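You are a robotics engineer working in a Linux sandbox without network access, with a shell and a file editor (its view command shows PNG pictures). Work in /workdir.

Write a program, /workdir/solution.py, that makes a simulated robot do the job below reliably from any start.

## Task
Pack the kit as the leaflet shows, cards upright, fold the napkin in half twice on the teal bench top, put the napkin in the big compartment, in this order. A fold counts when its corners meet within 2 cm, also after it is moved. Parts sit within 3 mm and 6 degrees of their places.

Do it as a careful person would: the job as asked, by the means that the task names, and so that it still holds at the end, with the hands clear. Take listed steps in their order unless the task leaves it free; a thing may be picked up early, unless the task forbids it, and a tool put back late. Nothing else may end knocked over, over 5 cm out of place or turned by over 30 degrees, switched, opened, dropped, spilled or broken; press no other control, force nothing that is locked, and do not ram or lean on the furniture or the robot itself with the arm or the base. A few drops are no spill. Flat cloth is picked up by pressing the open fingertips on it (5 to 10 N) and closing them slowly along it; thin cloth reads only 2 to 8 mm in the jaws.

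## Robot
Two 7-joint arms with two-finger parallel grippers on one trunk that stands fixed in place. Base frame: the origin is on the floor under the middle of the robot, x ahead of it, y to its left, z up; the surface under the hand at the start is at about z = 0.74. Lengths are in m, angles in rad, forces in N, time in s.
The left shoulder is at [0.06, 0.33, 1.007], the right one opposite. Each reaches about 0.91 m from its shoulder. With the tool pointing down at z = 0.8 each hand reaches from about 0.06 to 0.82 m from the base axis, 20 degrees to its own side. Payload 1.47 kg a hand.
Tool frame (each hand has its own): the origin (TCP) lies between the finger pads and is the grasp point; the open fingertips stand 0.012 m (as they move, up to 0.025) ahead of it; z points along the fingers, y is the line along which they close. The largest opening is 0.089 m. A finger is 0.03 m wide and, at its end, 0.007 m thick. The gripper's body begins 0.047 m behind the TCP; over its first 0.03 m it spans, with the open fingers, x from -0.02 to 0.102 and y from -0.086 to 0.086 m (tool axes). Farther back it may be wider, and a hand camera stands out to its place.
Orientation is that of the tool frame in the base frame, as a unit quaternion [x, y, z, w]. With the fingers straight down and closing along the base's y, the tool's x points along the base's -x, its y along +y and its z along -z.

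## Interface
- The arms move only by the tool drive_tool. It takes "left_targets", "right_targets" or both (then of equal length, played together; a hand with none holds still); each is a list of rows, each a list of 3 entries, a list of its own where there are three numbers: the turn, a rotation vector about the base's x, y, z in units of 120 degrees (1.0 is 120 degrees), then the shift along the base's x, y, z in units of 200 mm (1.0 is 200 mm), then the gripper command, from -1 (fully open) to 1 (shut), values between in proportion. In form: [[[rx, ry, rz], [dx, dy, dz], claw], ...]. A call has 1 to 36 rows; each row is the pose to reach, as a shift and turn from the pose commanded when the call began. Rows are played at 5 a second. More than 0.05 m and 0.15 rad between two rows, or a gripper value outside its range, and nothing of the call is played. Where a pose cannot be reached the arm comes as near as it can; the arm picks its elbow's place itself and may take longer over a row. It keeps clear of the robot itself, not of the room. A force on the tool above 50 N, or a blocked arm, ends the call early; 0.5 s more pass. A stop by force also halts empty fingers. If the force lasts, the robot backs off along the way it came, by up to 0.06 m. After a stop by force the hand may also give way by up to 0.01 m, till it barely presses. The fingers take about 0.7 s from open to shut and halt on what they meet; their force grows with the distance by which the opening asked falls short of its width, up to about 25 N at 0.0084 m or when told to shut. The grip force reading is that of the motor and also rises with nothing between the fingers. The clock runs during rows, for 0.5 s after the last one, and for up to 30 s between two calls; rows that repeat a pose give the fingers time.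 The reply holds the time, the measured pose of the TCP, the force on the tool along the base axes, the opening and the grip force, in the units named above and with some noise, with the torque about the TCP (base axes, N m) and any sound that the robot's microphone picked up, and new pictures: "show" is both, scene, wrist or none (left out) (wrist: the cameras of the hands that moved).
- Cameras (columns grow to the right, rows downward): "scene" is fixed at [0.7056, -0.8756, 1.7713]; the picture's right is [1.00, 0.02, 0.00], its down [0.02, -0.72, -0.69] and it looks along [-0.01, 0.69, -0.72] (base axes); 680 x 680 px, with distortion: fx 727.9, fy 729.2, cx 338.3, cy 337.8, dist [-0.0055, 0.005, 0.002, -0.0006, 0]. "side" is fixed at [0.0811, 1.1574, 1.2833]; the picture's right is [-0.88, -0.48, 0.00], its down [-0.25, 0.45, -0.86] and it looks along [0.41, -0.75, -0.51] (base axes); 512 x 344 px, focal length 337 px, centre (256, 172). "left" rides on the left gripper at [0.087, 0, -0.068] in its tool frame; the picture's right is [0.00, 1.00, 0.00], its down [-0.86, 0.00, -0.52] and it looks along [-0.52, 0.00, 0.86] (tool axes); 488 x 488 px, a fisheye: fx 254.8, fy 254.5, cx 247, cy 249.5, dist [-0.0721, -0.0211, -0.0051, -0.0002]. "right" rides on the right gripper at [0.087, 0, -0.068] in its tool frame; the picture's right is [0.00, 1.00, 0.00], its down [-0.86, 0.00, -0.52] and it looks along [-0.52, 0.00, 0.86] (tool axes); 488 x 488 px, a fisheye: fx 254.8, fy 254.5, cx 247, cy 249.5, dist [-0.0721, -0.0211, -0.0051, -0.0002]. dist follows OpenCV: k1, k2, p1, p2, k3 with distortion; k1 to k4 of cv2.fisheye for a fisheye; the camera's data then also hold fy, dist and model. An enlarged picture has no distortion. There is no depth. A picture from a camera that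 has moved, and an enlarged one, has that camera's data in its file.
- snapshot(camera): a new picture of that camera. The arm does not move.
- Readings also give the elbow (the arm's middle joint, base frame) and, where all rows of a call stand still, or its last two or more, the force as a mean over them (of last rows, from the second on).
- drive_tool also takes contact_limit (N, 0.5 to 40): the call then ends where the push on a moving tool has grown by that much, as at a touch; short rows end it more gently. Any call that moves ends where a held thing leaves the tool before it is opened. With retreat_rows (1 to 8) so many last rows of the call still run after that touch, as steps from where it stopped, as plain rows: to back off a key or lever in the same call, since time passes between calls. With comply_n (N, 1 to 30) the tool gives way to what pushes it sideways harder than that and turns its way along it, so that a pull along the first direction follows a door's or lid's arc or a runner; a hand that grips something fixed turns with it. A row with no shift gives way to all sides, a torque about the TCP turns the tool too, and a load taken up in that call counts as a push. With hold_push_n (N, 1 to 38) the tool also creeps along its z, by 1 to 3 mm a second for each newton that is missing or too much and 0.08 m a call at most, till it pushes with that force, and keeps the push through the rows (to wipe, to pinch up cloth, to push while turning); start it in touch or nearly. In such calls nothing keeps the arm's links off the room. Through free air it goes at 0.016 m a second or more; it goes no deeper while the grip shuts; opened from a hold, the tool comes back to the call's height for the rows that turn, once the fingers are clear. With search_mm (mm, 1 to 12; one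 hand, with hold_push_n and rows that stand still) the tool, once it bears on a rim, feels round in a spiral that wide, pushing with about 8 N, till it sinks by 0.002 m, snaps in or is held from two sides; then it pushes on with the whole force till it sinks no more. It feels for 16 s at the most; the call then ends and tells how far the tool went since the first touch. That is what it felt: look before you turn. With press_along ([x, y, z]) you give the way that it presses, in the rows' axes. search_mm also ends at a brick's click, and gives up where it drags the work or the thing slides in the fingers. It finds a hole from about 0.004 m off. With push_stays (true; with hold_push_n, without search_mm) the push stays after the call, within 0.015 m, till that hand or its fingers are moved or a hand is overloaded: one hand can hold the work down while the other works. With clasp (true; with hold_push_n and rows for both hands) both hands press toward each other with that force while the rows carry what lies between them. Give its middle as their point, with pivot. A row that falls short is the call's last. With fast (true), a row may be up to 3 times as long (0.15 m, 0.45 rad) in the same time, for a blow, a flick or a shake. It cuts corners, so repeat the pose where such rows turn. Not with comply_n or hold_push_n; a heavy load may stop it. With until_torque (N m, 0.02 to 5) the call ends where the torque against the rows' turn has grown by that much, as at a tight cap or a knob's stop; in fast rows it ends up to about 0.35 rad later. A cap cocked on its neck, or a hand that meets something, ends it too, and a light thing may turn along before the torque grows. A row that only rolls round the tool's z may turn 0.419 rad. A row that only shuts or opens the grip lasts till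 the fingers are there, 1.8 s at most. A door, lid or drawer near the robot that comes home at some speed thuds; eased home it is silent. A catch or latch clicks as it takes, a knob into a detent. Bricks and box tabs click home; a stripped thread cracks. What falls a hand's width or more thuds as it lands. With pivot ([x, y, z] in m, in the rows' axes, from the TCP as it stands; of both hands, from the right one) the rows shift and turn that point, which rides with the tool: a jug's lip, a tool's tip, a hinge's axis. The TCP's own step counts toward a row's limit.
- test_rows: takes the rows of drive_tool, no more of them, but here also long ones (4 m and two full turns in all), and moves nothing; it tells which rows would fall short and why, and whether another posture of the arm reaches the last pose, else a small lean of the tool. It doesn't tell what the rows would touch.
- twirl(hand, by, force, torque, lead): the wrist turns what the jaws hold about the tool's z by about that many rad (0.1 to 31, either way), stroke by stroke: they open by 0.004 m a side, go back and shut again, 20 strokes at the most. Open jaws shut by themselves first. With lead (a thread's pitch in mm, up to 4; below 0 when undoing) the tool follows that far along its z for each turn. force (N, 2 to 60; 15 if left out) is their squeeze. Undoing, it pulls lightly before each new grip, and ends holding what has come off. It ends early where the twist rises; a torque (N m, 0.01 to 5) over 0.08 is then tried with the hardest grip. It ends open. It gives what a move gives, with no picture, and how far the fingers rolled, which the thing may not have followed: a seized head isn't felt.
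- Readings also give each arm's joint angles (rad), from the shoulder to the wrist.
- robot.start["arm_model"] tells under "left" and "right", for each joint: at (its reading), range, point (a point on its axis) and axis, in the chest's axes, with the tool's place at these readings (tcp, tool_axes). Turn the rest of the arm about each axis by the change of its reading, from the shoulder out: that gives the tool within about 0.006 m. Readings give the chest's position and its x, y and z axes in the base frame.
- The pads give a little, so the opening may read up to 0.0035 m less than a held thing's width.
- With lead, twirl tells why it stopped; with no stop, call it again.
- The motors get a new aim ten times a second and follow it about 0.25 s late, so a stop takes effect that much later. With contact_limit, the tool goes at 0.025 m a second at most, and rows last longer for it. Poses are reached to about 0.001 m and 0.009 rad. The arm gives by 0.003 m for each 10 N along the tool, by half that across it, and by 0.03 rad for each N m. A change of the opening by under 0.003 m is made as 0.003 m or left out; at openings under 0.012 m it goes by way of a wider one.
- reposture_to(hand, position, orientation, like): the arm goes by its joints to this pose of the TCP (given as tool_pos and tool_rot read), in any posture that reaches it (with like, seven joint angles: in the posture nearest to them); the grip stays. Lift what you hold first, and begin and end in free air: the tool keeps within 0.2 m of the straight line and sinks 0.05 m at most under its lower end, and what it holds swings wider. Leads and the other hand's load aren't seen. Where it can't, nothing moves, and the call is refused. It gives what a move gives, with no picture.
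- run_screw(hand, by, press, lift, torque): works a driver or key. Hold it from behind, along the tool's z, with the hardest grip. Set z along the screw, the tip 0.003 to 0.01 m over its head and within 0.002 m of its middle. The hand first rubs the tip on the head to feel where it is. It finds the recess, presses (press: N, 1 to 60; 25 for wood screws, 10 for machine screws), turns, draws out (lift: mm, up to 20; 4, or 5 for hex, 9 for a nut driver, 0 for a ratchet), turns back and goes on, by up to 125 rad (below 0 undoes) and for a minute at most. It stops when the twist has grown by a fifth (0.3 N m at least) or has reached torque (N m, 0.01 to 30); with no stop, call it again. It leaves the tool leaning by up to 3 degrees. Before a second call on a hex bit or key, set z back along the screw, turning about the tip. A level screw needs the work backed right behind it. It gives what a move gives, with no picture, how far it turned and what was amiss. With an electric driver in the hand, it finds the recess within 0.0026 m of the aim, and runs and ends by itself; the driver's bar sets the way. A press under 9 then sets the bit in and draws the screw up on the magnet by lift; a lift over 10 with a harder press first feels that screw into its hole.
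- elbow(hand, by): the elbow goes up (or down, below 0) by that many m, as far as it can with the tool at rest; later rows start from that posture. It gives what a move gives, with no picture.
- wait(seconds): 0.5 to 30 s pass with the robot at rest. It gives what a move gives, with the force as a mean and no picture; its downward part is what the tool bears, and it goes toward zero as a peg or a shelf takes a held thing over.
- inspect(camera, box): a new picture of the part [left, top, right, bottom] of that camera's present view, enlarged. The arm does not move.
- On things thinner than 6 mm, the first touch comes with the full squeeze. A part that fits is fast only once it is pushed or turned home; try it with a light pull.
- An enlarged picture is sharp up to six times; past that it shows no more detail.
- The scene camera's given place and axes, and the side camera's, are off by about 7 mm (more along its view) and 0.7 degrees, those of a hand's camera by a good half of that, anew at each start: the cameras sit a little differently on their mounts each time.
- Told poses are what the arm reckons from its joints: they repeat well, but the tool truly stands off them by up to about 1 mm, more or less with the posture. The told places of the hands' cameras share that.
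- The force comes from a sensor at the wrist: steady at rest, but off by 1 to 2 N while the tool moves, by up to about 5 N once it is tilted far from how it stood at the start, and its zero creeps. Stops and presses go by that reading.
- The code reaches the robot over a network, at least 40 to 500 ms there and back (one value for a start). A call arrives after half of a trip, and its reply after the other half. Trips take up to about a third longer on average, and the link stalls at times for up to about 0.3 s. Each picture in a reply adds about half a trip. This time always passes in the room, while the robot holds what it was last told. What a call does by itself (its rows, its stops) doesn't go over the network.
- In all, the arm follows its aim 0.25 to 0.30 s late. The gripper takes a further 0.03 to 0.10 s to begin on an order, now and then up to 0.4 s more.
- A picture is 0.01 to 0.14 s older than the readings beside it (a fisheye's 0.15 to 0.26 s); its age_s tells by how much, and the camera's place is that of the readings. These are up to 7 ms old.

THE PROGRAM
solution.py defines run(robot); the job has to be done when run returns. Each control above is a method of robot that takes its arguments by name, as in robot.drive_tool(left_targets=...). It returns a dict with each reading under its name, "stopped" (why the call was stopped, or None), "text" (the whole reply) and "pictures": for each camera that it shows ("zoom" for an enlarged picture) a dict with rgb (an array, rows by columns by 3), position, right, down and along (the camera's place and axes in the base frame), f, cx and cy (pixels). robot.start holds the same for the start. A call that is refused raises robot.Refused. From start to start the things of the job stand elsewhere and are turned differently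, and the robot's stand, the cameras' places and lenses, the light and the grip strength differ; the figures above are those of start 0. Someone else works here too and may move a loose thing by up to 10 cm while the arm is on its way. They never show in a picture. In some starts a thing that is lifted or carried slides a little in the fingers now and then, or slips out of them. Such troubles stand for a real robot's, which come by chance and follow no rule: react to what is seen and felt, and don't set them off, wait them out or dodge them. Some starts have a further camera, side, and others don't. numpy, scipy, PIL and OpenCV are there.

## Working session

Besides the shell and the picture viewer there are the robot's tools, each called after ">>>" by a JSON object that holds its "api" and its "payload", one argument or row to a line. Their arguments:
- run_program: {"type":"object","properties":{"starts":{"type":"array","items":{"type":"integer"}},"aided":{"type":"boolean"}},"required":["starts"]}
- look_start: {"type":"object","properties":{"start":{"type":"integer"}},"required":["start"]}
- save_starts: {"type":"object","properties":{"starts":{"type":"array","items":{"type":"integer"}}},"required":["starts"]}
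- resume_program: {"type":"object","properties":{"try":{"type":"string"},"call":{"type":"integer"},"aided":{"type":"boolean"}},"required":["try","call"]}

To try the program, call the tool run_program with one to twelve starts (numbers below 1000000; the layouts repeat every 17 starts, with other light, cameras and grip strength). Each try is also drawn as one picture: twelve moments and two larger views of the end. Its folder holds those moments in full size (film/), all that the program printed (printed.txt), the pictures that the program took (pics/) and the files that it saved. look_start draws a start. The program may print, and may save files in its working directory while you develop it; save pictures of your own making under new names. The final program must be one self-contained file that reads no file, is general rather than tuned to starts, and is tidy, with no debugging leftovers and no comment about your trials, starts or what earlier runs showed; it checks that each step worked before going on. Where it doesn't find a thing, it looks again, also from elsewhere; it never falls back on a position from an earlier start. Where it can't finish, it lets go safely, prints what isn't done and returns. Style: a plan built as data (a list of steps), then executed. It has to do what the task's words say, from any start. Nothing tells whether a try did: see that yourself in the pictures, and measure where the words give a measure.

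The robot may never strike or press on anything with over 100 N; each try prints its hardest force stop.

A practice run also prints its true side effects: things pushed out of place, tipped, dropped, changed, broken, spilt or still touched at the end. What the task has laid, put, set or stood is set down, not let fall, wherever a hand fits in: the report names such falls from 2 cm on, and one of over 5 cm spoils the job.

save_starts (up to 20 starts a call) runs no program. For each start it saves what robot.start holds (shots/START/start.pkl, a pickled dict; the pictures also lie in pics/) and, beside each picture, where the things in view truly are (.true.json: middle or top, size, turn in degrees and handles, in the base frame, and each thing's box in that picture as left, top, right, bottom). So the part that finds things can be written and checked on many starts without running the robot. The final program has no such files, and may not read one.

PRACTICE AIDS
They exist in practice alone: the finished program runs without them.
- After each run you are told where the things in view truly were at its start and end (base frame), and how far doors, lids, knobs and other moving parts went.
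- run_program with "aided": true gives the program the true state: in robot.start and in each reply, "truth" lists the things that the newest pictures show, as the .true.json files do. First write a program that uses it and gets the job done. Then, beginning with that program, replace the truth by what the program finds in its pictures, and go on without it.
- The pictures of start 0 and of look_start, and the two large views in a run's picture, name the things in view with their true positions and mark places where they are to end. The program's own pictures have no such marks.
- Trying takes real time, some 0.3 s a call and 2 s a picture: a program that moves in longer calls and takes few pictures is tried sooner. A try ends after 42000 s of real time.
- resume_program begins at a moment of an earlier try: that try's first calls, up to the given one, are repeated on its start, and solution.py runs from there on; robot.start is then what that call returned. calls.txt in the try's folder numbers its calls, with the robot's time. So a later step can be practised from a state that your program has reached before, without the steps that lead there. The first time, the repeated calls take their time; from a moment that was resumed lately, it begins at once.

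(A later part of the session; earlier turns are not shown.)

```bash
cd /workdir; ls; wc -l dev/p*.py; cat dev/p7_napkin.py
```

```text
__pycache__
b.sh
bak
dev
f.sh
pics
r.sh
runs
shots
solution.py
start0
tools_montage.py
   232 dev/p0_base.py
   211 dev/p1_hand.py
   196 dev/p2_edges.py
   119 dev/p3_kit.py
   332 dev/p4_parts.py
   133 dev/p5_plan.py
   491 dev/p6_pack.py
   121 dev/p7_napkin.py
   331 dev/p8_fold.py
    46 dev/p9_job.py
    35 dev/pa.py
     2 dev/pack_only.py
    19 dev/pb.py
    38 dev/pc.py
    19 dev/pd.py
    17 dev/pe.py
    37 dev/pf.py
    39 dev/pg.py
    11 dev/ph.py
    10 dev/pi.py
    22 dev/pj.py
    33 dev/pk.py
    12 dev/pk2.py
    20 dev/plan_t.py
  2526 total


# ---------------------------------------------------------------- the napkin

CHECK = 0.023                                # from one red stripe to the next


def farthest(points, way, count=2):
    """The mean of the few points that lie farthest along the way."""
    return points[np.argsort(points @ way)[-count:]].mean(0)


class Cloth:
    """The napkin's outline, the height that it lies at over the bench, and the picture that shows it."""

    def __init__(self, outline, height, view):
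        self.outline, self.height, self.view = outline, height, view
        middle, _, angle = cv2.minAreaRect((outline[:, :2] / MM).astype(np.float32))
        self.frame = upright([middle[0] * MM, middle[1] * MM, BENCH], rad(angle))

    def facing(self, angle):
        """Its frame, with x along the side nearest to this heading."""
        return upright(self.frame.p, angle + wrap(self.frame.yaw - angle, np.pi / 2))

    def corners(self, angle):
        """Its corners in that frame's order: back right, front right, front left, back left."""
        axes = self.facing(angle).R
        return np.array([farthest(self.outline, axes @ [x, y, 0]) for x, y in ((-1, -1), (1, -1), (1, 1), (-1, 1))])

    def sides(self, angle):
        """The lengths of its two sides along the heading, and of the two across it."""
        points = self.corners(angle)
        return norm(points - np.roll(points, -1, 0), axis=1)[[0, 2, 1, 3]].reshape(2, 2)

    def line(self, angle, share, inset):
        """Two points inset from its edges on a line along the heading, at this share of its width from the right."""
        points = self.corners(angle)
        back, front = points[:2] + share * (points[:1:-1] - points[:2])
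        frame = upright((back + front) / 2, bearing(front - back))
        x, y, _ = frame.inv()(self.outline).T
        near = (abs(y) < 0.015) & (abs(x) > 0.35 * norm(front - back))
        ends = [np.median(x[near & (x * side > 0)]) if (near & (x * side > 0)).any()
                else side * norm(front - back) / 2 for side in (-1, 1)]
        return frame([[ends[0] + inset, 0, 0], [ends[1] - inset, 0, 0]])

    def patch(self, angle, twist=0.0, margin=0):
        """Points a millimetre apart at its back left corner, and how red each is."""
        x, y = np.meshgrid(np.arange(1 - margin, 26 + 2 * margin) * MM, np.arange(1 - margin, 38 + 2 * margin) * -MM)
        frame = upright(self.corners(angle)[3] + self.height * UP, self.facing(angle).yaw + twist)
        points = frame(np.dstack([x, y, 0 * x]))
        return points, sample(tones(self.view), self.view.project(points))[..., 0]

    def fan(self, pattern):
        """Of the folded napkin's loose corners, in its frame: the top one, the hindmost and the leftmost.

        The top one is at the outermost place where the check looks like the pattern, a patch of the open napkin.
        """
        frame, matches = self.facing(0).inv(), []
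        for twist in rad(np.arange(-15, 16, 5)):
            points, redness = self.patch(0, twist, 22)
            scores = cv2.matchTemplate(redness, pattern, cv2.TM_CCOEFF_NORMED)
            places = frame(points[:len(scores), :len(scores)]).reshape(-1, 3) * [1, 1, 0]
            scores = scores.ravel() + 0.09 * places @ [-1, 1, 0] / CHECK
            matches.append((scores.max(), *places[scores.argmax()]))
        outline = frame(self.outline)
        return np.array([max(matches)[1:], farthest(outline, [-1, 0.45, 0]), farthest(outline, [-0.45, 1, 0])])

    def lies_in(self, view):
        """Tells if the picture has no bench top inside this outline and no red check just outside it."""
        chart = Chart([view], self.frame.p - 0.26, self.frame.p + 0.26)
        (tone, seen), = chart.seen(self.height)
        cells = ((self.outline - chart.grid[0, 0])[:, 1::-1] / chart.cell).round().astype(np.int32)
        inside = cv2.fillPoly(np.zeros(seen.shape, np.uint8), [cells], 1)
        seen = seen & (norm(chart.grid - view.eye.p, axis=-1) < 0.35)
        bare = seen & (cv2.erode(inside, np.ones((5, 5))) > 0) & (abs(tone[..., :2]).max(-1) < 0.08)
        outside = cv2.dilate(inside, np.ones((7, 7))) < cv2.dilate(inside, np.ones((15, 15)))
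        red = seen & outside & (tone[..., 0] > 0.7)
        say(' lies', int(bare.sum()), int(red.sum()))
        return bare.sum() + 4 * red.sum() < 60


def find_cloth(view, height=0.002):
    """The outline of the red and white check in one picture, or None."""
    def disc(cells):
        return cv2.getStructuringElement(cv2.MORPH_ELLIPSE, (cells, cells))

    chart = Chart([view], view.eye.p - 0.5, view.eye.p + 0.5, 0.0015)
    (tone, seen), = chart.seen(height)
    plain = seen & (tone[..., 1] > -0.13)
    red = cv2.morphologyEx((plain & (tone[..., 0] > 0.6)).astype(np.uint8), cv2.MORPH_OPEN, disc(3))
    check = cv2.morphologyEx(cv2.morphologyEx(red, cv2.MORPH_CLOSE, disc(25)), cv2.MORPH_OPEN, disc(25))
    if not check.any():
        return None
    white = np.percentile(tone[..., 0][check > 0], 10)
    near = cv2.dilate(check, disc(45)) & cv2.dilate(red, disc(33))
    cloth = near & (plain & (tone[..., 0] > 0.6 * white)).astype(np.uint8)
    cloth = cv2.morphologyEx(cv2.morphologyEx(cloth, cv2.MORPH_CLOSE, disc(3)), cv2.MORPH_OPEN, np.ones((3, 3)))
    cells = max(cv2.findContours(cloth, cv2.RETR_EXTERNAL, cv2.CHAIN_APPROX_NONE)[0], key=cv2.contourArea)
    if cv2.contourArea(cells) * chart.cell ** 2 < 0.008:
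        return None
    return Cloth(chart.grid[cells[:, 0, 1], cells[:, 0, 0]], height + 0.001, view)


def open_corners(view):
    """The strip's two corners beyond the fingers that stand on its middle, the right one first."""
    def cleaned(mask, cells):
        return cv2.morphologyEx(mask.astype(np.uint8), cv2.MORPH_OPEN, np.ones((cells, cells)))

    x, y = np.meshgrid(np.arange(-0.02, 0.065, 0.0005), np.arange(-0.155, 0.155, 0.0005))
    frame = upright(view.tcp.p, view.tcp.yaw).at_height(BENCH + 0.002)
    points = frame(np.dstack([x, y, 0 * x]))
    tone = sample(tones(view), view.project(points))
    redness, ends = tone[..., 0] * (tone[..., 1] > -0.15), []
    near = cv2.dilate(cleaned(redness > 0.6, 7), np.ones((53, 53))) > 0
    for side in (-1, 1):
        half = side * y > 0.05
        cloth = cleaned(half & near & (redness > 0.225 + np.median(redness[half & ~near]) / 2), 5) > 0
        if not cloth.any():
            raise Trouble('the corners of the napkin are not to be seen')
        ends.append(farthest(points[cloth], frame.R @ [1, side, 0], 6))
    return np.array(ends)
```

```bash
cd /workdir; cat dev/p8_fold.py; cat dev/p9_job.py
```

```text
# ---------------------------------------------------------------- handling cloth

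WIDE = 0.087                                 # the opening for gathering the most cloth
LEAD = np.array([-0.0039, -0.0026])          # each hand's offset from the strip's middle, as laying shifts the halves
# The fingertips' way down into the box, along which the hems trail: x, height, and lean in degrees.
LANDING = ((-0.09, 0.128, 0), (-0.09, 0.07, 25), (-0.009, 0.022, 15), (0.018, 0.008, 0))


def stroke(hands, start, end, force, way=0 * UP):
    """Presses the fingertips on the cloth and slowly shuts or opens them; given a way, only that side's finger moves.

    The hands quiver a little, so that no row waits for the fingers and friction does not halt them.
    """
    narrow, wide = sorted((start, end))
    ramp = [*np.linspace(wide, max(wide - 0.016, narrow, 0.0135), 5),
            *np.arange(wide - 0.022, max(narrow, 0.0135), -0.006), narrow]
    widths = [start] * 6 + (ramp if start > end else ramp[::-1]) + [end] * (1 if narrow else 3)
    steps = [upright((width - start) / 2 * way + 0.6 * (fingertip(width) - fingertip(start)) * UP,
                     0.003 * (-1) ** k * (4 < k < len(ramp) + 5)) for k, width in enumerate(widths)]
    paths = {hand: [Pose(hand.pose.p + step.p, step.R @ hand.pose.R) for step in steps] for hand in hands}
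    claws = {hand: [claw_for(width) for width in widths] for hand in hands}
    t0 = hands[0].rig.reading['clock']  # dev
    dev_stopped = hands[0].rig.play(paths, claws, hold_push_n=force, press_along=[0, 0, -1])
    say(" stroke", dev_stopped, [(h.width, float(h.read('finger_force')), float(h.read('contact_force')[2])) for h in hands], round(hands[0].rig.reading['clock'] - t0))


def gather(hands, start, end, force, way=0 * UP):
    """Gathers a pleat in each hand, and eases the hands off the cloth."""
    stroke(hands, start, end, force, way)
    hands[0].rig.move({hand: [hand.pose + 0.007 * UP] for hand in hands}, hold=2)
    say('pinch', [(h.name, h.width, float(h.read('finger_force'))) for h in hands])


def open_toward(rig, way, opening):
    """Opens the hands so that only the finger on this side moves."""
    widths = {hand: np.linspace(max(hand.width, 0.0135), opening, int(opening / 0.008)) for hand in rig.hands}
    rig.play({hand: [hand.pose + (width - hand.width) / 2 * way for width in widths[hand]] for hand in widths},
             {hand: [claw_for(width) for width in widths[hand]] for hand in widths})


def pinch(hands, opening, force):
    """Takes a pleat of one layer in each hand, pressing harder till none comes up empty; gives the force it took."""
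    rig, poses = hands[0].rig, {hand: [hand.pose] for hand in hands}
    for more in (0, 1, 2, 3.5):
        gather(hands, opening, 0, force + more)
        if all(hand.width > 0.001 for hand in hands):
            return force + more
        rig.grip(hands, opening)
        rig.move(poses)
    return None


def pinch_middle(rig, along):
    """Gathers the strip's middle till its bend stands above the pads, which would else squeeze the inner layer out.

    Between the strokes the hands are centred between the corners by sight. Gives the length gathered from each half.
    """
    narrow, openings = 0.016, (WIDE, 0.05, 0.044)
    poses = {hand: hand.pose + -fingertip(WIDE) * UP for hand in rig.hands}
    for first, second in zip(openings, openings[1:]):
        gather(rig.hands, first, narrow, 11)
        rig.grip(rig.hands, second)
        for tries_left in (2, 1, 0):
            rig.move({hand: [hand.pose.at_height(pose.p[2] + 0.03), pose + 0.03 * UP, pose + fingertip(second) * UP]
                      for hand, pose in poses.items()}, hold=3)
            ends = open_corners(rig.left.look())
            shifts = LEAD + [(ends.mean(0) - tip_frame(hand).p) @ unit(ends[0] - ends[1]) for hand in rig.hands]
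            say(' centre', shifts * 1000)
            if not tries_left or abs(shifts).max() < 0.001:
                break
            poses = {hand: poses[hand] + shift * along for hand, shift in zip(rig.hands, shifts.clip(-0.008, 0.008))}
    gather(rig.hands, openings[-1], 0, 11)
    peek(rig, 'pinched', -np.cross(UP, pair_frame(rig).R[:, 0]))
    return sum(opening - narrow for opening in openings) / 2


def let_go(rig, way, opening, wipe):
    """Opens the fingers ahead, wipes the pleat over with the finger behind it, and lifts the hands."""
    steps = [(share * opening, 0.0) for share in (0.35, 0.7, 1, 1)] + [(opening, share) for share in (0.3, 0.6, 1)]
    paths = {hand: [hand.pose + (width / 2 * (way + abs(hand.pose.R[2, 1]) * UP) + share * (wipe * way + 0.008 * UP))
                    for width, share in steps] for hand in rig.hands}
    rig.play(paths, {hand: [claw_for(width) for width, _ in steps] for hand in rig.hands})
    rig.move({hand: [hand.arm.eased(hand.pose + 0.1 * UP)] for hand in rig.hands})


def tip_frame(hand):
    return upright(hand.pose([0, 0, fingertip(hand.width)]), hand.pose.yaw)


def pair_frame(rig):
    """A frame between the fingertips of both hands, with x from the right to the left one."""
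    right, left = tip_frame(rig.right).p, tip_frame(rig.left).p
    return upright((right + left) / 2, bearing(left - right))


def pull_taut(rig):
    """Draws the hands apart till the cloth between them pulls."""
    way = pair_frame(rig).R[:, 0]
    rig.move({hand: [hand.arm.eased(hand.pose + 0.023 * UP)] for hand in rig.hands}, pace=0.02, hold=1)
    for step in [0.012] + [0.002] * 9:
        rig.move({hand: [hand.arm.eased(hand.pose + step * hand.side * way)] for hand in rig.hands}, hold=2)
        pull = -(rig.left.read('contact_force') - rig.right.read('contact_force')) @ way / 2
        if pull > 1.5:
            break
    say('taut', round(norm(rig.left.pose.p - rig.right.pose.p), 4), round(pull, 2))


def carry_cloth(rig, grips, start, frames, pace):
    stopped = rig.carry(grips, between(start, frames, pace))
    if stopped or any(hand.width < 0.001 for hand in grips):
        raise Trouble(f'the napkin cannot be carried: {stopped or "it slipped"}')


def hang_and_lay(rig, drop, end, way, rolls, run_up):
    """Lifts the cloth till it hangs by so much from both hands, and draws it out flat along the way to the end.

    Over the run-up the hands sink but slowly, so that the hems trail. They lean along the way by the rolls:
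    by the first while the cloth hangs, by the second at the end.
    """
    def rolled(frame, angle):
        return Pose(frame.p, turn(angle * np.cross(UP, way)) @ frame.R)

    frame = pair_frame(rig)
    grips = {hand: frame.inv() @ hand.pose for hand in rig.hands}
    low = rolled(end, rolls[0]) + ((drop - 0.01) * (UP - way) - 0.015 * way)
    top = low + (0.045 * UP - run_up * way)
    end = rolled(end, rolls[1]) + 0.007 * np.sin(rolls[1]) * UP
    carry_cloth(rig, grips, frame, [frame.at_height(top.p[2])] + [top] * 6, 0.03)
    peek(rig, 'hang', way)
    carry_cloth(rig, grips, top, [low, end + (0.016 * UP - 0.02 * way), end], 0.02)
    peek(rig, 'laid', way)


# ---------------------------------------------------------------- folding

class Folder:
    """Keeps track of the napkin, folds it beside the box and draws it into the big compartment."""

    def __init__(self, rig, packer):
        self.rig, self.packer = rig, packer
        self.cloth, self.size = None, None
        self.pattern = None                        # the check at the corner that will end on top
        self.hand, self.level = rig.left, 0.0      # the hand that looks at it, and the height of what it lies on

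    @property
    def wall(self):
        """The y of the box's left side at its widest."""
        return self.packer.box([[-0.18, 0.118, 0], [0.18, 0.118, 0]])[:, 1].max()

    def see(self, near, height):
        """Looks down on the napkin, first over the given point and then round it."""
        hand = self.hand
        self.rig.other(hand).park()
        hand.grip(OPEN)
        spots = [near + np.array(shift) for shift in ([0, 0, 0], [0, 0.15, 0], [-0.15, -0.15, 0], [0.1, 0, 0])]
        for _ in range(7):
            spot = np.clip(spots.pop(0), [0.36, -0.3, BENCH], [0.7, 0.65, BENCH])
            hand.go(hand.arm.eased(overhead(spot, 0, height)), hold=3)
            view = hand.look()
            self.cloth = find_cloth(view, self.level + 0.002)
            if self.cloth:
                pixels = view.project(self.cloth.outline)
                hidden = sample(cv2.dilate(gripper_mask(view), np.ones((9, 9))), pixels)
                if view.inside(pixels, 12).all() and not hidden.any():
                    peek(self, 'seen', view)
                    return
                spots.insert(0, self.cloth.frame.p)
                height = min(0.48, height + 0.03)
            if not spots:
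                break
        raise Trouble('the napkin is not to be seen whole')

    def touch_down(self, spots, opening, layers):
        """Brings each hand's open fingertips just over its spot (point, yaw, tilt), unless the napkin has moved."""
        over = (self.level + 0.003 + 0.0015 * layers) * UP
        poses = {hand: tips_at(point + over, yaw, tilt, opening) for hand, (point, yaw, tilt) in spots.items()}
        middle = np.mean([pose.p for pose in poses.values()], 0)
        for hand, pose in poses.items():
            hand.grip(opening)
            apart = (pose.p - middle) * max(0, 0.14 / (norm(pose.p - middle) + 1e-9) - 1)
            hand.go(hand.arm.eased(pose + (0.07 * UP + apart)), hold=2)
        if self.cloth.lies_in(self.hand.look()):
            self.rig.move({hand: [pose + 0.02 * UP, pose] for hand, pose in poses.items()}, pace=0.025)
        say(' arrived', [round(hand.pose.gap(pose)[0] * 1000, 1) for hand, pose in poses.items()])
        if any(hand.pose.gap(pose)[0] > 0.008 for hand, pose in poses.items()):
            self.see(self.cloth.frame.p, 0.4)
            raise Moved('the hands cannot be set on the napkin')

    def slide(self, point, yaw, layers, start, goal):
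        """Presses the left hand's open fingertips on a point of the cloth, and slides it from one frame to another."""
        hand = self.rig.left
        self.touch_down({hand: (point, yaw, 0.0)}, 0.08, layers)
        path = between(hand.pose, [goal @ start.inv() @ hand.pose], 0.02, 0.25)
        hand.play([hand.pose] * 6 + path, hold_push_n=3, press_along=[0, 0, -1])
        hand.move(hand.pose + 0.04 * UP)

    def confirm(self, angle, shares):
        """Makes sure that the napkin's sides along and across the heading are these shares of its full size."""
        excess = self.cloth.sides(angle) - self.size * np.array(shares)[:, None]
        say('excess', excess.ravel() * 1000)
        if abs(excess).max() > 0.04:
            raise Trouble('the napkin does not lie neatly folded')

    def find(self):
        self.see(self.packer.box([0, 0.36, 0]), 0.4)
        self.size, self.pattern = 1.03 * self.cloth.sides(0).mean(), self.cloth.patch(np.pi / 2)[1]

    def side_spots(self):
        right, left = self.cloth.line(np.pi / 2, 0.5, 0.02)
        yaw = bearing(left - right)
        return {self.rig.left: (left, yaw, 0.0), self.rig.right: (right, yaw, rad(4))}

    def spots_across(self, right, left):
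        """Spots for two hands close together, which stand back to back."""
        yaw = bearing(left - right)
        return {self.rig.left: (left, yaw, 0.0), self.rig.right: (right, yaw + np.pi, -rad(2))}

    def draw_near(self):
        """Slides the napkin toward the robot by its near edge, till the right hand reaches the middle of its side."""
        for _ in range(3):
            point, far = self.cloth.line(0, 0.5, 0.03)
            start, goal = upright(point, bearing(far - point)), upright([0.31, self.wall + 0.18, BENCH])
            if self.rig.right.arm.spare(tips_at(*self.side_spots()[self.rig.right], 0)) > 0.012:
                return
            self.slide(point, start.yaw, 1, start, goal)
            self.see(goal([0.13, 0, 0]), 0.4)
        raise Trouble('the napkin cannot be drawn within reach')

    def fold_first(self):
        """Lifts the napkin by the middles of two sides, and lays it down as a strip."""
        self.draw_near()
        rig, half = self.rig, self.cloth.sides(np.pi / 2)[1].mean() / 2
        self.touch_down(self.side_spots(), 0.036, 1)
        if not pinch(rig.hands, 0.036, 7.5):
            raise Trouble('the napkin cannot be pinched')
        pull_taut(rig)
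        corner = self.packer.box([-0.18, 0.118, 0])
        ahead = min(0.43, corner[0] + 0.01) if corner[1] > 0.11 else 0.43      # the right hand stays clear of the box
        strip = upright([ahead, min(self.wall + 0.25, 0.335), BENCH + 0.005], rad(30))
        way = -strip.R[:, 1]
        hang_and_lay(rig, half - 0.014, strip + half / 2 * way, way, (rad(22), rad(10)), 0.05)
        let_go(rig, way, 0.04, 0.025)
        self.see(strip.p, 0.34)
        self.confirm(rad(30), (1, 0.5))

    def fold_second(self):
        """Lifts the strip by its middle, and lays it down as a square."""
        rig, half, along = self.rig, self.cloth.sides(rad(120))[1].mean() / 2, self.cloth.facing(rad(30)).R[:, 0]
        right, left = self.cloth.line(rad(120), 0.5, 0.018)
        self.touch_down(self.spots_across(right + LEAD[1] * along, left + LEAD[0] * along), WIDE, 2)
        gathered = pinch_middle(rig, along)
        crease = upright([0.485 - self.wall / 4, self.wall + 0.115, BENCH + 0.006], np.pi / 2)
        way = -crease.R[:, 1]
        hang_and_lay(rig, half - gathered + 0.008, crease, way, (rad(35), rad(30)), crease.p[0] - 0.315)
        let_go(rig, way, 0.085, 0.04)
        self.see(crease.p, 0.28)

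    def tighten(self, allowed):
        """Draws the top layer's corner out to the others by a small pleat, while it falls short of them."""
        hand = self.rig.left
        for more in (0, 0.004, 0.007):
            frame, (top, hindmost, leftmost) = self.cloth.facing(0), self.cloth.fan(self.pattern)
            short, aside = top[0] - hindmost[0], leftmost[1] - top[1]
            say('short', short * 1000)
            say('aside', aside * 1000)
            if short < allowed + more:
                break
            self.touch_down({hand: (frame(top + [0.04, -0.02, 0]), frame.yaw + np.pi / 2, 0.0)}, 0.026, 3)
            force = pinch([hand], 0.026, 4.5)
            if force:
                way = frame.R @ [-1, np.clip(aside / short - 0.6, -0.5, 0.1), 0]
                single_layer = hand.width < 0.0038
                pulled = hand.pose + single_layer * min(0.8 * short, 0.012) * way
                hand.move(hand.pose + 0.004 * UP, pulled + 0.004 * UP, pulled + -0.004 * UP, pace=0.005)
                stroke([hand], 0, 0.026, force)
            hand.move(hand.pose + 0.04 * UP)
            self.see(self.cloth.frame.p, 0.28)

    def stow(self):
        """Lifts the napkin by a tall pleat, stands that in the box, and spreads it."""
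        self.confirm(0, (0.5, 0.5))
        rig, box = self.rig, self.packer.box
        shares = 1 - (0.04 + WIDE / 2) / self.cloth.sides(np.pi / 2)[1, ::-1, None]
        self.touch_down(self.spots_across(*self.cloth.line(np.pi / 2, shares, 0.02)), WIDE, 4)
        way = -pair_frame(rig).R[:, 1]
        poses = {hand: hand.pose + ((0.078 - WIDE) / 2 * way + (fingertip(0.078) - fingertip(WIDE)) * UP)
                 for hand in rig.hands}
        gather(rig.hands, WIDE, 0.018, 12, way)
        peek(rig, 'gathered', way)
        rig.move({hand: [hand.pose + 0.015 * UP] for hand in poses})
        open_toward(rig, way, 0.078)
        rig.move({hand: [pose + 0.015 * UP, pose] for hand, pose in poses.items()})
        gather(rig.hands, 0.078, 0, 7, way)
        peek(rig, 'pinched', way)
        frame = pair_frame(rig)
        landing = [box @ Pose([x, 0, FLOOR + z], turn([0, rad(lean), 0]) @ turn([0, 0, np.pi / 2]))
                   for x, z, lean in LANDING]
        grips = {hand: frame.inv() @ hand.pose for hand in rig.hands}
        carry_cloth(rig, grips, frame, [frame.at_height(landing[0].p[2]), *landing], 0.018)
        peek(rig, 'leg', box.R[:, 0])
        open_toward(rig, -box.R[:, 0], 0.018)
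        stroke(rig.hands, 0.018, 0.085, 3, -box.R[:, 0])
        peek(rig, 'spread', box.R[:, 0])
        self.level = FLOOR

    def smooth(self):
        """Draws the napkin out flat in the box by its hems."""
        rig, box, back = self.rig, self.packer.box, -self.packer.box.R[:, 0]
        poses = {hand: hand.pose + (0.05 * back + (0.006 + fingertip(0) - fingertip(0.085)) * UP) for hand in rig.hands}
        rig.move({hand: [hand.pose + 0.045 * UP, pose + 0.03 * UP] for hand, pose in poses.items()}, pace=0.02)
        rig.grip(rig.hands, 0.0135)
        rig.move({hand: [pose] for hand, pose in poses.items()}, pace=0.02)
        paths = {hand: [pose] * 6 + between(pose, [pose + 0.038 * back], 0.008) for hand, pose in poses.items()}
        rig.play(paths, {}, hold_push_n=3, press_along=[0, 0, -1])
        peek(rig, 'drawn', box.R[:, 0])
        rig.move({hand: [hand.arm.eased(hand.pose + 0.1 * UP)] for hand in rig.hands})
        self.see(box(BAY), 0.28)

    def confirm_stowed(self):
        box = self.packer.box
        peek(self, 'stowed', self.hand.look())
        say('sides', self.cloth.sides(box.yaw).ravel() * 1000)
        reach = abs(box.inv()(self.cloth.outline) - BAY)[:, :2].max()
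        if reach > 0.115 or self.cloth.sides(box.yaw).min() < 0.3 * self.size:
            raise Trouble('the napkin does not lie flat in the big compartment')
        fan = self.cloth.fan(self.pattern)
        say('fan', norm(fan - fan[:, None], axis=-1).max() * 1000)
        if norm(fan - fan[:, None], axis=-1).max() > 0.022:
            raise Trouble('the corners of the napkin do not meet')


# ---------------------------------------------------------------- the job

def make_plan(rig, packer, folder):
    """The steps of the job: (what it is, action, its arguments)."""
    return [
        ('raise the arms', rig.wake, ()),
        *[(f'calibrate the {name} camera', packer.calibrate, (name,)) for name in HANDS],
        ('find the parts', packer.survey, ()),
        *[(f'pack the {name}', packer.pack, (name,)) for name in packer.parts],
        ('find the napkin', folder.find, ()),
        ('fold the napkin once', folder.fold_first, ()),
        ('fold the napkin again', folder.fold_second, ()),
        ('tighten the second fold', folder.tighten, (0.009,)),
        ('find the box again', packer.seek_box, (rig.left,)),
        ('put the napkin in the big compartment', folder.stow, ()),
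        ('smooth it there', folder.smooth, ()),
        ('tighten its fold there', folder.tighten, (0.011,)),
        ('see that it lies folded in the compartment', folder.confirm_stowed, ()),
        ('take the hands away', rig.withdraw, ()),
    ]


def carry_out(action, arguments):
    """Does one step, and begins it anew if what it needs has been moved."""
    for _ in range(3):
        try:
            return action(*arguments)
        except Moved:
            continue
    return action(*arguments)


def run(robot):
    rig = Rig(robot)
    packer = Packer(rig)
    plan = make_plan(rig, packer, Folder(rig, packer))
    for number, (_, action, arguments) in enumerate(plan):
        try:
            carry_out(action, arguments)
        except (Trouble, robot.Refused) as trouble:
            print(f'Stopped: {trouble}. Not done: ' + '; '.join(name for name, _, _ in plan[number:-1]) + '.')
            rig.withdraw()
            return
    print('The kit is packed, and the napkin lies folded in the big compartment.')
Theory: nested V in V at a pinch pushes inner layer out 8.7mm (mesh 13.3). Ideas: leave 12mm lower margin in fold 1 (drag top layer), pinch only margin in fold 2; stow with one hand closing ALONG crease 2.
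Run 039: pressing 2.5N and dragging moves the WHOLE strip (layers stay aligned). Trying inchworm (close/open while pressing ~6N) to shift top layer only.
Run 040: inchworm moves both layers (no margin). Accept inner offset ~(10.5 along, 5.5 across). Plan: kill fold-1 shear (6mm), fold-2 lay with end roll>=28 toward robot (way ~-150deg, end x>=.51), stow one hand closing along crease 2, trim by pitch. Use press-drag (2.5N) to move napkin.
Run 041: new p8_fold.py. Start 6 whole napkin OK (17mm; one-hand stow keeps alignment). Fold-1 shear is a steady -5.5mm. Start 0: fold-2 hang start out of right arm's reach; left jam dropped inner layer.
Run 042: fold-1 pinch offset is partly continuous (+4mm at B -> lower layer +5); pure shear -4 stays. Fold 2 must be laid with end B leading (way ~-165); end roll worth only ~1.5mm. Stow idea: pitch the hand with the cloth (curtain), lay toward -y.
Run 043: one-hand hang (curtain) splays layers (54mm): one-hand hang is unreliable. Trying: press-rotate, pinch, low drag over +y wall. Resume 041_start6 call 121 = after fold 2.
Run 044: press-rotate keeps the square aligned; low drag over the wall is GOOD; pinch w30 took only top layer (.0018).
Run 045: lengthwise pinch w48 took only top half (.0024) -> 29mm. Trying crosswise wide pinch. Resume 044_start6 call 137 = square turned to face the wall.
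Run 046: crosswise w70 13N centre 47 gathers all 4 evenly but JAMMED (9.5mm) -> lower layers fell out. Node lines ~ 40, 53 from crease.
Run 047: crosswise w84 13N slow start, centre 52: all 4 layers, no offsets; low drag neat (19mm). Closing steps under 12mm can leave jaws stalled at 2.8N -> jump from 14mm to shut. Undo must move the REAR finger; land tab with a backward sweep.
Run 048: stow = press-rotate, crosswise w87 pinch (centre 52 or 65; 59 jams; undo+shift works), low drag, rear-finger undo -> flat (0.25); adds (+13,-8) to c1, (+5,-1) to c2. p8 rewritten.
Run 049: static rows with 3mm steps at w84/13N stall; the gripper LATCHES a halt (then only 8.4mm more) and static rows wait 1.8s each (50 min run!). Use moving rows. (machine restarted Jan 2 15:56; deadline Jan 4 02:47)
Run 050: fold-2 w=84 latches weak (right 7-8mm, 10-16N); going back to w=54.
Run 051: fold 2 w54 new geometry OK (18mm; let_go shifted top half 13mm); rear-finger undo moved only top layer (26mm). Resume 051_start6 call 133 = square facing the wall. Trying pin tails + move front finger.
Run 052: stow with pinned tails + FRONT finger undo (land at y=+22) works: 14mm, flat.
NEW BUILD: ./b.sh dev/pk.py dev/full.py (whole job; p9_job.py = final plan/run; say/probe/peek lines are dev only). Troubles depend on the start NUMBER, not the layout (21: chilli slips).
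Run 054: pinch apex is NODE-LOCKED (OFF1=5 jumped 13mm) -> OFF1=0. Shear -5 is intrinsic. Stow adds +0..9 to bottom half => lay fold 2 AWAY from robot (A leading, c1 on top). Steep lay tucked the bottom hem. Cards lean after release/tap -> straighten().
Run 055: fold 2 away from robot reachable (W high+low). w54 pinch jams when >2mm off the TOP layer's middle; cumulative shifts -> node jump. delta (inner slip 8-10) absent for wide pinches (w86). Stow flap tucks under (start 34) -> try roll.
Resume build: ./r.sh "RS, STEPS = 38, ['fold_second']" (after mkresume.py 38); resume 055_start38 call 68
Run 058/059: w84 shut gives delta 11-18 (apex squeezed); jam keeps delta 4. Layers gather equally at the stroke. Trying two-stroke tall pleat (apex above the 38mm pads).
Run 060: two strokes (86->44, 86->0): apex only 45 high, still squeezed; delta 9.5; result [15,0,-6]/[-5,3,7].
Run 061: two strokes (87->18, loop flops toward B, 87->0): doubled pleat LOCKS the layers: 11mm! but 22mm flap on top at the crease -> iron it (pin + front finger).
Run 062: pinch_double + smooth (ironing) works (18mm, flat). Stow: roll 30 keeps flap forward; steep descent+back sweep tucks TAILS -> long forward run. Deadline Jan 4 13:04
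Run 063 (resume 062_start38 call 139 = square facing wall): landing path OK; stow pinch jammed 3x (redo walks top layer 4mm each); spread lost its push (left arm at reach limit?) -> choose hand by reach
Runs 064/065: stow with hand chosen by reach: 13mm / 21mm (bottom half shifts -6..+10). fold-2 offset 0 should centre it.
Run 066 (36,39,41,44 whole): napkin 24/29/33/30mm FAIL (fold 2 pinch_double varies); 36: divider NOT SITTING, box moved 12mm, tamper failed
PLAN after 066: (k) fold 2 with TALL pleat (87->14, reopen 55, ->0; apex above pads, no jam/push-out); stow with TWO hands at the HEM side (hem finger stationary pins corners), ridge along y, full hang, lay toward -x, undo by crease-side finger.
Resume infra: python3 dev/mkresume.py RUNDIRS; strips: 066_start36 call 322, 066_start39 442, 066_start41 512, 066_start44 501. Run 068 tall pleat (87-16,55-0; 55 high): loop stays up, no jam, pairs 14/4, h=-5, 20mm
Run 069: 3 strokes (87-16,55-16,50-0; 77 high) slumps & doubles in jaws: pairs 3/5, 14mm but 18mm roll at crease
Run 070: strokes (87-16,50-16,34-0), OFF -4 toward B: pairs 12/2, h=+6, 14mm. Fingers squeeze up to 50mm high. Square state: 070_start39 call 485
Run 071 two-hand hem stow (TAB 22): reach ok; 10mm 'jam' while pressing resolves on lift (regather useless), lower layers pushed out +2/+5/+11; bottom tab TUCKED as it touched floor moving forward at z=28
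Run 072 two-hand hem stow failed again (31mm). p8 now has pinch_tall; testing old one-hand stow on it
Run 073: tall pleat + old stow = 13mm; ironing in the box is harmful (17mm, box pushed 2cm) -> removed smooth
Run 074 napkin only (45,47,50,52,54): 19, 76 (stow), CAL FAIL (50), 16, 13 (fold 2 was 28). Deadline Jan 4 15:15
```

```bash
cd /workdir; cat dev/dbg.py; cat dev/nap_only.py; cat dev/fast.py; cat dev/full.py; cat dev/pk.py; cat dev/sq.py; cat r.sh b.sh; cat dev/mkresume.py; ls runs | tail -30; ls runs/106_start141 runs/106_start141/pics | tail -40
```

```text
# ---- dev only
import pickle
LOG = []
TAG = ['']
_look = Hand.look
def look(self, *a, **k):
    v = _look(self, *a, **k)
    import sys
    LOG.append(dict(rgb=v.rgb, tag=TAG[0] or sys._getframe(1).f_code.co_name, hand=self.name, told=(v.told.p, v.told.R), tcp=(v.tcp.p, v.tcp.R), f=v.f, c=v.c, model=v.model, k=v.k,
                    width=v.width, fix=self.fix.copy(), truth=self.rig.reading.get('truth'), joints=self.read('joint angles'), meas=(self.pose.p, self.pose.R), clock=self.rig.reading.get('clock')))
    return v
Hand.look = look
def dump():
    for k in range(0, len(LOG), 35): pickle.dump(LOG[k:k + 35], open(f'log{k // 35:02d}.pkl', 'wb'))
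def things(r): return {t['name']: t for t in (r['truth']['things'] if isinstance(r['truth'], dict) else r['truth'])}
np.set_printoptions(precision=4, suppress=True, linewidth=160)
SKIP = ('pack', 'find the parts')
SHOTS = ('gathered', 'pinched', 'leg', 'spread', 'drawn')
SHOTS = ()
def C(rig): return np.array(things(rig.reading)['napkin']['own_corners'])
def has(rig): return 'truth' in rig.reading and 'napkin' in things(rig.reading)
def rectify(v, f, w, h, cell=0.0005, z=0.002):
    xs = np.arange(-w / 2, w / 2, cell); ys = np.arange(h / 2, -h / 2, -cell)
    return sample(v.rgb, v.project(f(np.stack([*np.meshgrid(xs, ys), np.full((len(ys), len(xs)), z)], -1))))
def state(rig, tag, along, across=None):
    if not has(rig): return
    c = C(rig); across = -np.cross(UP, along) if across is None else across; ints = lambda v: str((np.array(v) * 1000).round().astype(int).tolist()).replace(' ', '')
    pairs = [norm(c[i] - c[j]) for i in range(4) for j in range(i)]
    if min(pairs) > 0.2: return say(tag, 'open', ints(c[:, :2]))
    if max(pairs) > 0.2:
        a = unit((c[0] + c[3] - c[1] - c[2]) * [1, 1, 0]); b = -UP if tag == 'hang' else np.cross(UP, a)
        return say(tag, 'STRIP lower-top A', ints([(c[3] - c[0]) @ a, (c[3] - c[0]) @ b]), 'B', ints([(c[2] - c[1]) @ a, (c[2] - c[1]) @ b]))
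    d = (c - c[1])[[2, 3, 0]]
    say(tag, 'SQUARE along', ints(d @ along), 'across', ints(d @ across), 'MAX', round(max(pairs) * 1000), things(rig.reading)['napkin']['lies_open'], round(rig.reading['clock']))
def peek(who, tag, what):
    if isinstance(who, Rig):
        if tag in SHOTS:
            h = min(who.hands, key=lambda h: h.pose.p[2] - 0.02 * h.side); TAG[0] = 'p'; h.look(h.pose(corners([0.01, -0.045, -0.01], [0.025, 0.045, 0.045])), pad=5); TAG[0] = ''
        if tag == 'hang' and has(who):
            d = (C(who) - pair_frame(who).p)[[1, 2, 3, 0]] * 1000; say('HANG fwd', (d @ what).round(), 'len', -d[:, 2].round(), 'z', round((pair_frame(who).p[2] - BENCH) * 1000))
        return state(who, tag, -UP if tag == 'hang' else -what, np.cross(UP, what))
    if tag == 'stowed':
        LOG.append(dict(rgb=rectify(what, who.packer.box @ Pose(BAY), 0.24, 0.24), tag='rect')); return state(who.rig, tag, -who.packer.box.R[:, 0])
    f = who.cloth.facing(rad(25)); big = who.cloth.sides(0).max() > 0.2
    LOG.append(dict(rgb=rectify(what, f, 0.38 if big else 0.22, 0.38 if who.cloth.sides(0).min() > 0.2 else 0.22), tag='rect'))
    x = f.R[:, 0]
    if has(who.rig) and not big:
        d = C(who.rig).mean(0) - f.p; x = max([-f.R[:, 0], f.R[:, 1]], key=lambda a: d @ a - np.cross(UP, a) @ d)
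    state(who.rig, tag, x)
def aftermath(rig):
    rig.note(rig.robot.wait(seconds=2))
    r = rig.note(rig.robot.snapshot(camera='scene')); LOG.append(dict(rgb=r['pictures']['scene']['rgb'], tag='scene'))
SKIP = ()
def run(robot):
    rig = Rig(robot); packer = Packer(rig); folder = Folder(rig, packer); failed = False
    try:
        for name, action, arguments in make_plan(rig, packer, folder):
            if name.startswith(SKIP) or failed and name.startswith('pack'): continue
            say('==', name, round(rig.reading['clock']))
            try: carry_out(action, arguments)
            except (Trouble, robot.Refused) as e:
                print('TROUBLE', name, e); say('TROUBLE', e); aftermath(rig); rig.withdraw(); failed = True
                if not name.startswith('pack'): break
            if name.startswith('calibrate'): say('fix', str([(h.fix * 1000).round(3).tolist() for h in rig.hands]), str(packer.box.p.round(4).tolist()), str(round(packer.box.yaw, 4)))
        pass
    finally: dump()

SHOTS = ('tipped', 'pinched', 'ironed', 'landed')
CAMS = {}
def zoom(rig, point, half=0.16, cam='scene', tag='z'):
    d = rig.robot.snapshot(camera=cam)['pictures'][cam] if cam not in CAMS else CAMS[cam]; CAMS[cam] = d
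    v = View(d); px = v.project(np.array(point)); h = half * v.f[0] / norm(np.array(point) - v.eye.p)
    b = np.clip([px - h, px + h], 0, np.array(d['rgb'].shape[1::-1])).ravel().astype(int).tolist()
    try: r = rig.robot.inspect(camera=cam, box=b); LOG.append(dict(rgb=r['pictures']['zoom']['rgb'], tag=tag))
    except rig.robot.Refused: pass
TN={'divider':'box divider','garlic bulb':'garlic bulb','salt pot':'salt pot','vinegar bottle':'vinegar bottle','tamper':'wooden tamper','dill jar':'dill seed jar','mustard jar':'mustard seed jar','chilli jar':'chilli flake jar','peppercorn jar':'peppercorn jar','gift card':'gift card','price ticket':'kit price ticket'}
SAID = []
def say(*a):
    f = lambda v: f'{v:.4f}' if isinstance(v, float) and 0 < abs(v) < 0.01 else f'{v:.2f}' if isinstance(v, float) else np.array2string(v, precision=1, floatmode='fixed', separator=',').replace(' ', '') if isinstance(v, np.ndarray) else str(v)
    SAID.append(f'{len(LOG):3d} ' + ' '.join(map(f, a))); open('said.txt', 'w').write('\n'.join(SAID) + '\n')
def probe(pk, part, hand, held):
    r = pk.rig.reading
    if hand is None:
        if 'truth' in r and TN[part.name] in things(r): t = things(r)[TN[part.name]]; say('  true-placed', (np.array(t['centre']) - part.pose([0, 0, part.height / 2])) * 1000, 'tilt', t['tilt'])
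        return
    LOG[-1]['held'] = (held.p, held.R); LOG[-1]['part'] = part.name
    if 'truth' in r and TN[part.name] in things(r):
        t = things(r)[TN[part.name]]; c = (hand.pose @ held)([0, 0, part.height / 2])
        say('  true-believed', (np.array(t['centre']) - c) * 1000, 'tilt', t['tilt'])

def aftermath(pk):
    rig = pk.rig; rig.note(rig.robot.wait(seconds=2))
    for h in rig.hands: h.look()
    r = rig.note(rig.robot.snapshot(camera='scene')); LOG.append(dict(rgb=r['pictures']['scene']['rgb'], tag='scene'))
_note = Rig.note
def note(self, reply):
    import sys
    f = max(norm(reply.get(h + '_contact_force', [0])) for h in HANDS)
    s = reply.get('stopped')
    if f > 22 or s and 'touch' not in s[:60] and 'contact' not in s[:80]:
        fr, names = sys._getframe(1), []
        while fr and len(names) < 6: names.append(fr.f_code.co_name); fr = fr.f_back
        say('  STOP', round(f), str(s)[:110], '<'.join(names))
    return _note(self, reply)
Rig.note = note
def describe(s):
    j = s.hand.arm.posture(s.tool); R = s.tool.R
    return f'{s.hand.name[0]} w{s.width*1000:.0f}+{(s.opening-s.width)*1000:.0f} sw{np.degrees(s.hand.arm.swing(s.tool)):.0f} t{np.degrees(np.arcsin(R[2,0])):.0f} r{np.degrees(np.arcsin(R[2,1])):.0f} j' + ','.join(map(str, np.degrees(j[3:]).round().astype(int)))
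import sys, glob, re
for d in sorted(glob.glob(f'runs/{sys.argv[1]}_start*'), key=lambda s: int(s.split('start')[1])):
    L = [l[4:].strip() for l in open(d + '/said.txt')]
    o = []
    for l in L:
        if l.startswith('seen STRIP'): o.append(l[21:].replace(' ', ''))
        if l.startswith('final'): o.append('F' + l[6:])
        if l.startswith('short'): o.append('s' + str(round(float(l[6:]))))
        if l.startswith('drift'): o.append('d' + l[6:])
        if l.startswith('stroke'):
            w = re.findall(r'\(([\d.e-]+), ([\d.]+),', l); t = int(l.split()[-1])
            if float(w[0][0]) < 0.0135: o.append('/'.join(str(round(float(a) * 1000)) + ('w' if float(a) < 0.012 and float(b) < 12 else '') for a, b in w) + (f'({t}s)' if t > 9 else ''))
        if l.startswith(('seen SQ', 'stowed')):
            x = ' '.join(l.split()[3:9:2] + l.split()[8:9])
            if l.startswith('stowed'): continue
            o.append(x)
        if l.startswith('== put'): o.append('put')
        if l.startswith('TROUBLE'): o.append(l)
    print(d.split('start')[1], ' '.join(o))
#!/bin/bash
# resume build: parameters as arguments (python lines)
cd /workdir; printf '%s\n' "" "$@" > dev/x.py; ./b.sh dev/pk.py dev/full.py dev/res.py dev/nx.py dev/ex1.py dev/x.py
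#!/bin/bash
# dev build: parts + debug hooks + experiment files
cd /workdir; cat dev/p[0-9]_*.py dev/dbg.py "$@" > solution.py; python3 -m py_compile solution.py
python3 dev/lint.py solution.py
# writes dev/res.py: what a resumed dev run needs from the start reply (arm model, camera data), and the calibration of that try
import sys, pickle, numpy as np, glob, re
def plain(x):
    if isinstance(x, dict): return {k: plain(v) for k, v in x.items() if k not in ('rgb', 'text')}
    return x.tolist() if isinstance(x, np.ndarray) else x
S, F = {}, {}
for run in sys.argv[1:]:
    n = int(run.split('start')[1]); s = plain(pickle.load(open(f'/workdir/shots/{n}/start.pkl', 'rb')))
    s['pictures'] = {k: dict(s['pictures'][k], rgb=None) for k in ('left', 'right')}; S[n] = s
    line = [l for l in open(f'/workdir/runs/{run}/said.txt') if ' fix [' in l][-1].split('fix ')[1]
    F[n] = eval(re.sub(r'\] (?=[\[\-\d])', '], ', line))
open('/workdir/dev/res.py', 'w').write(f'''
STARTS0 = {S!r}
FIXES = {F!r}
def resumed(robot):
    now = dict(robot.start); robot.start = STARTS0[RS]; rig = Rig(robot); rig.note(now); packer = Packer(rig)
    fixes, box, yaw = FIXES[RS]; packer.box = upright(box, yaw)
    for h, fix in zip(rig.hands, fixes):
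        h.fix = np.array(fix) / 1000; h.lens.rgb = np.zeros((488, 488, 3), np.uint8); h.claw = claw_for(h.width) if h.width > 0.012 else 1.0
    return rig, packer
''')
103_start0
103_start12
103_start16
103_start4
103_start5
103_start7
103_start8
103_start9
104_start1
104_start10
104_start11
104_start13
104_start15
104_start2
104_start3
104_start6
105_start0
105_start12
105_start2
105_start4
105_start7
105_start9
106_start137
106_start138
106_start139
106_start140
106_start141
106_start142
106_start143
106_start144
428_zoom.json
428_zoom.png
429_zoom.json
429_zoom.png
434_zoom.json
434_zoom.png
458_left.json
458_left.png
465_left.json
465_left.png
474_left.json
474_left.png
488_left.json
488_left.png
516_left.json
516_left.png
529_left.json
529_left.png
536_left.json
536_left.png
538_left.json
538_left.png
543_left.json
543_left.png
562_left.json
562_left.png
568_left.json
568_left.png
585_left.json
585_left.png
590_left.json
590_left.png
605_left.json
605_left.png
636_left.json
636_left.png
642_left.json
642_left.png
658_left.json
658_left.png
```

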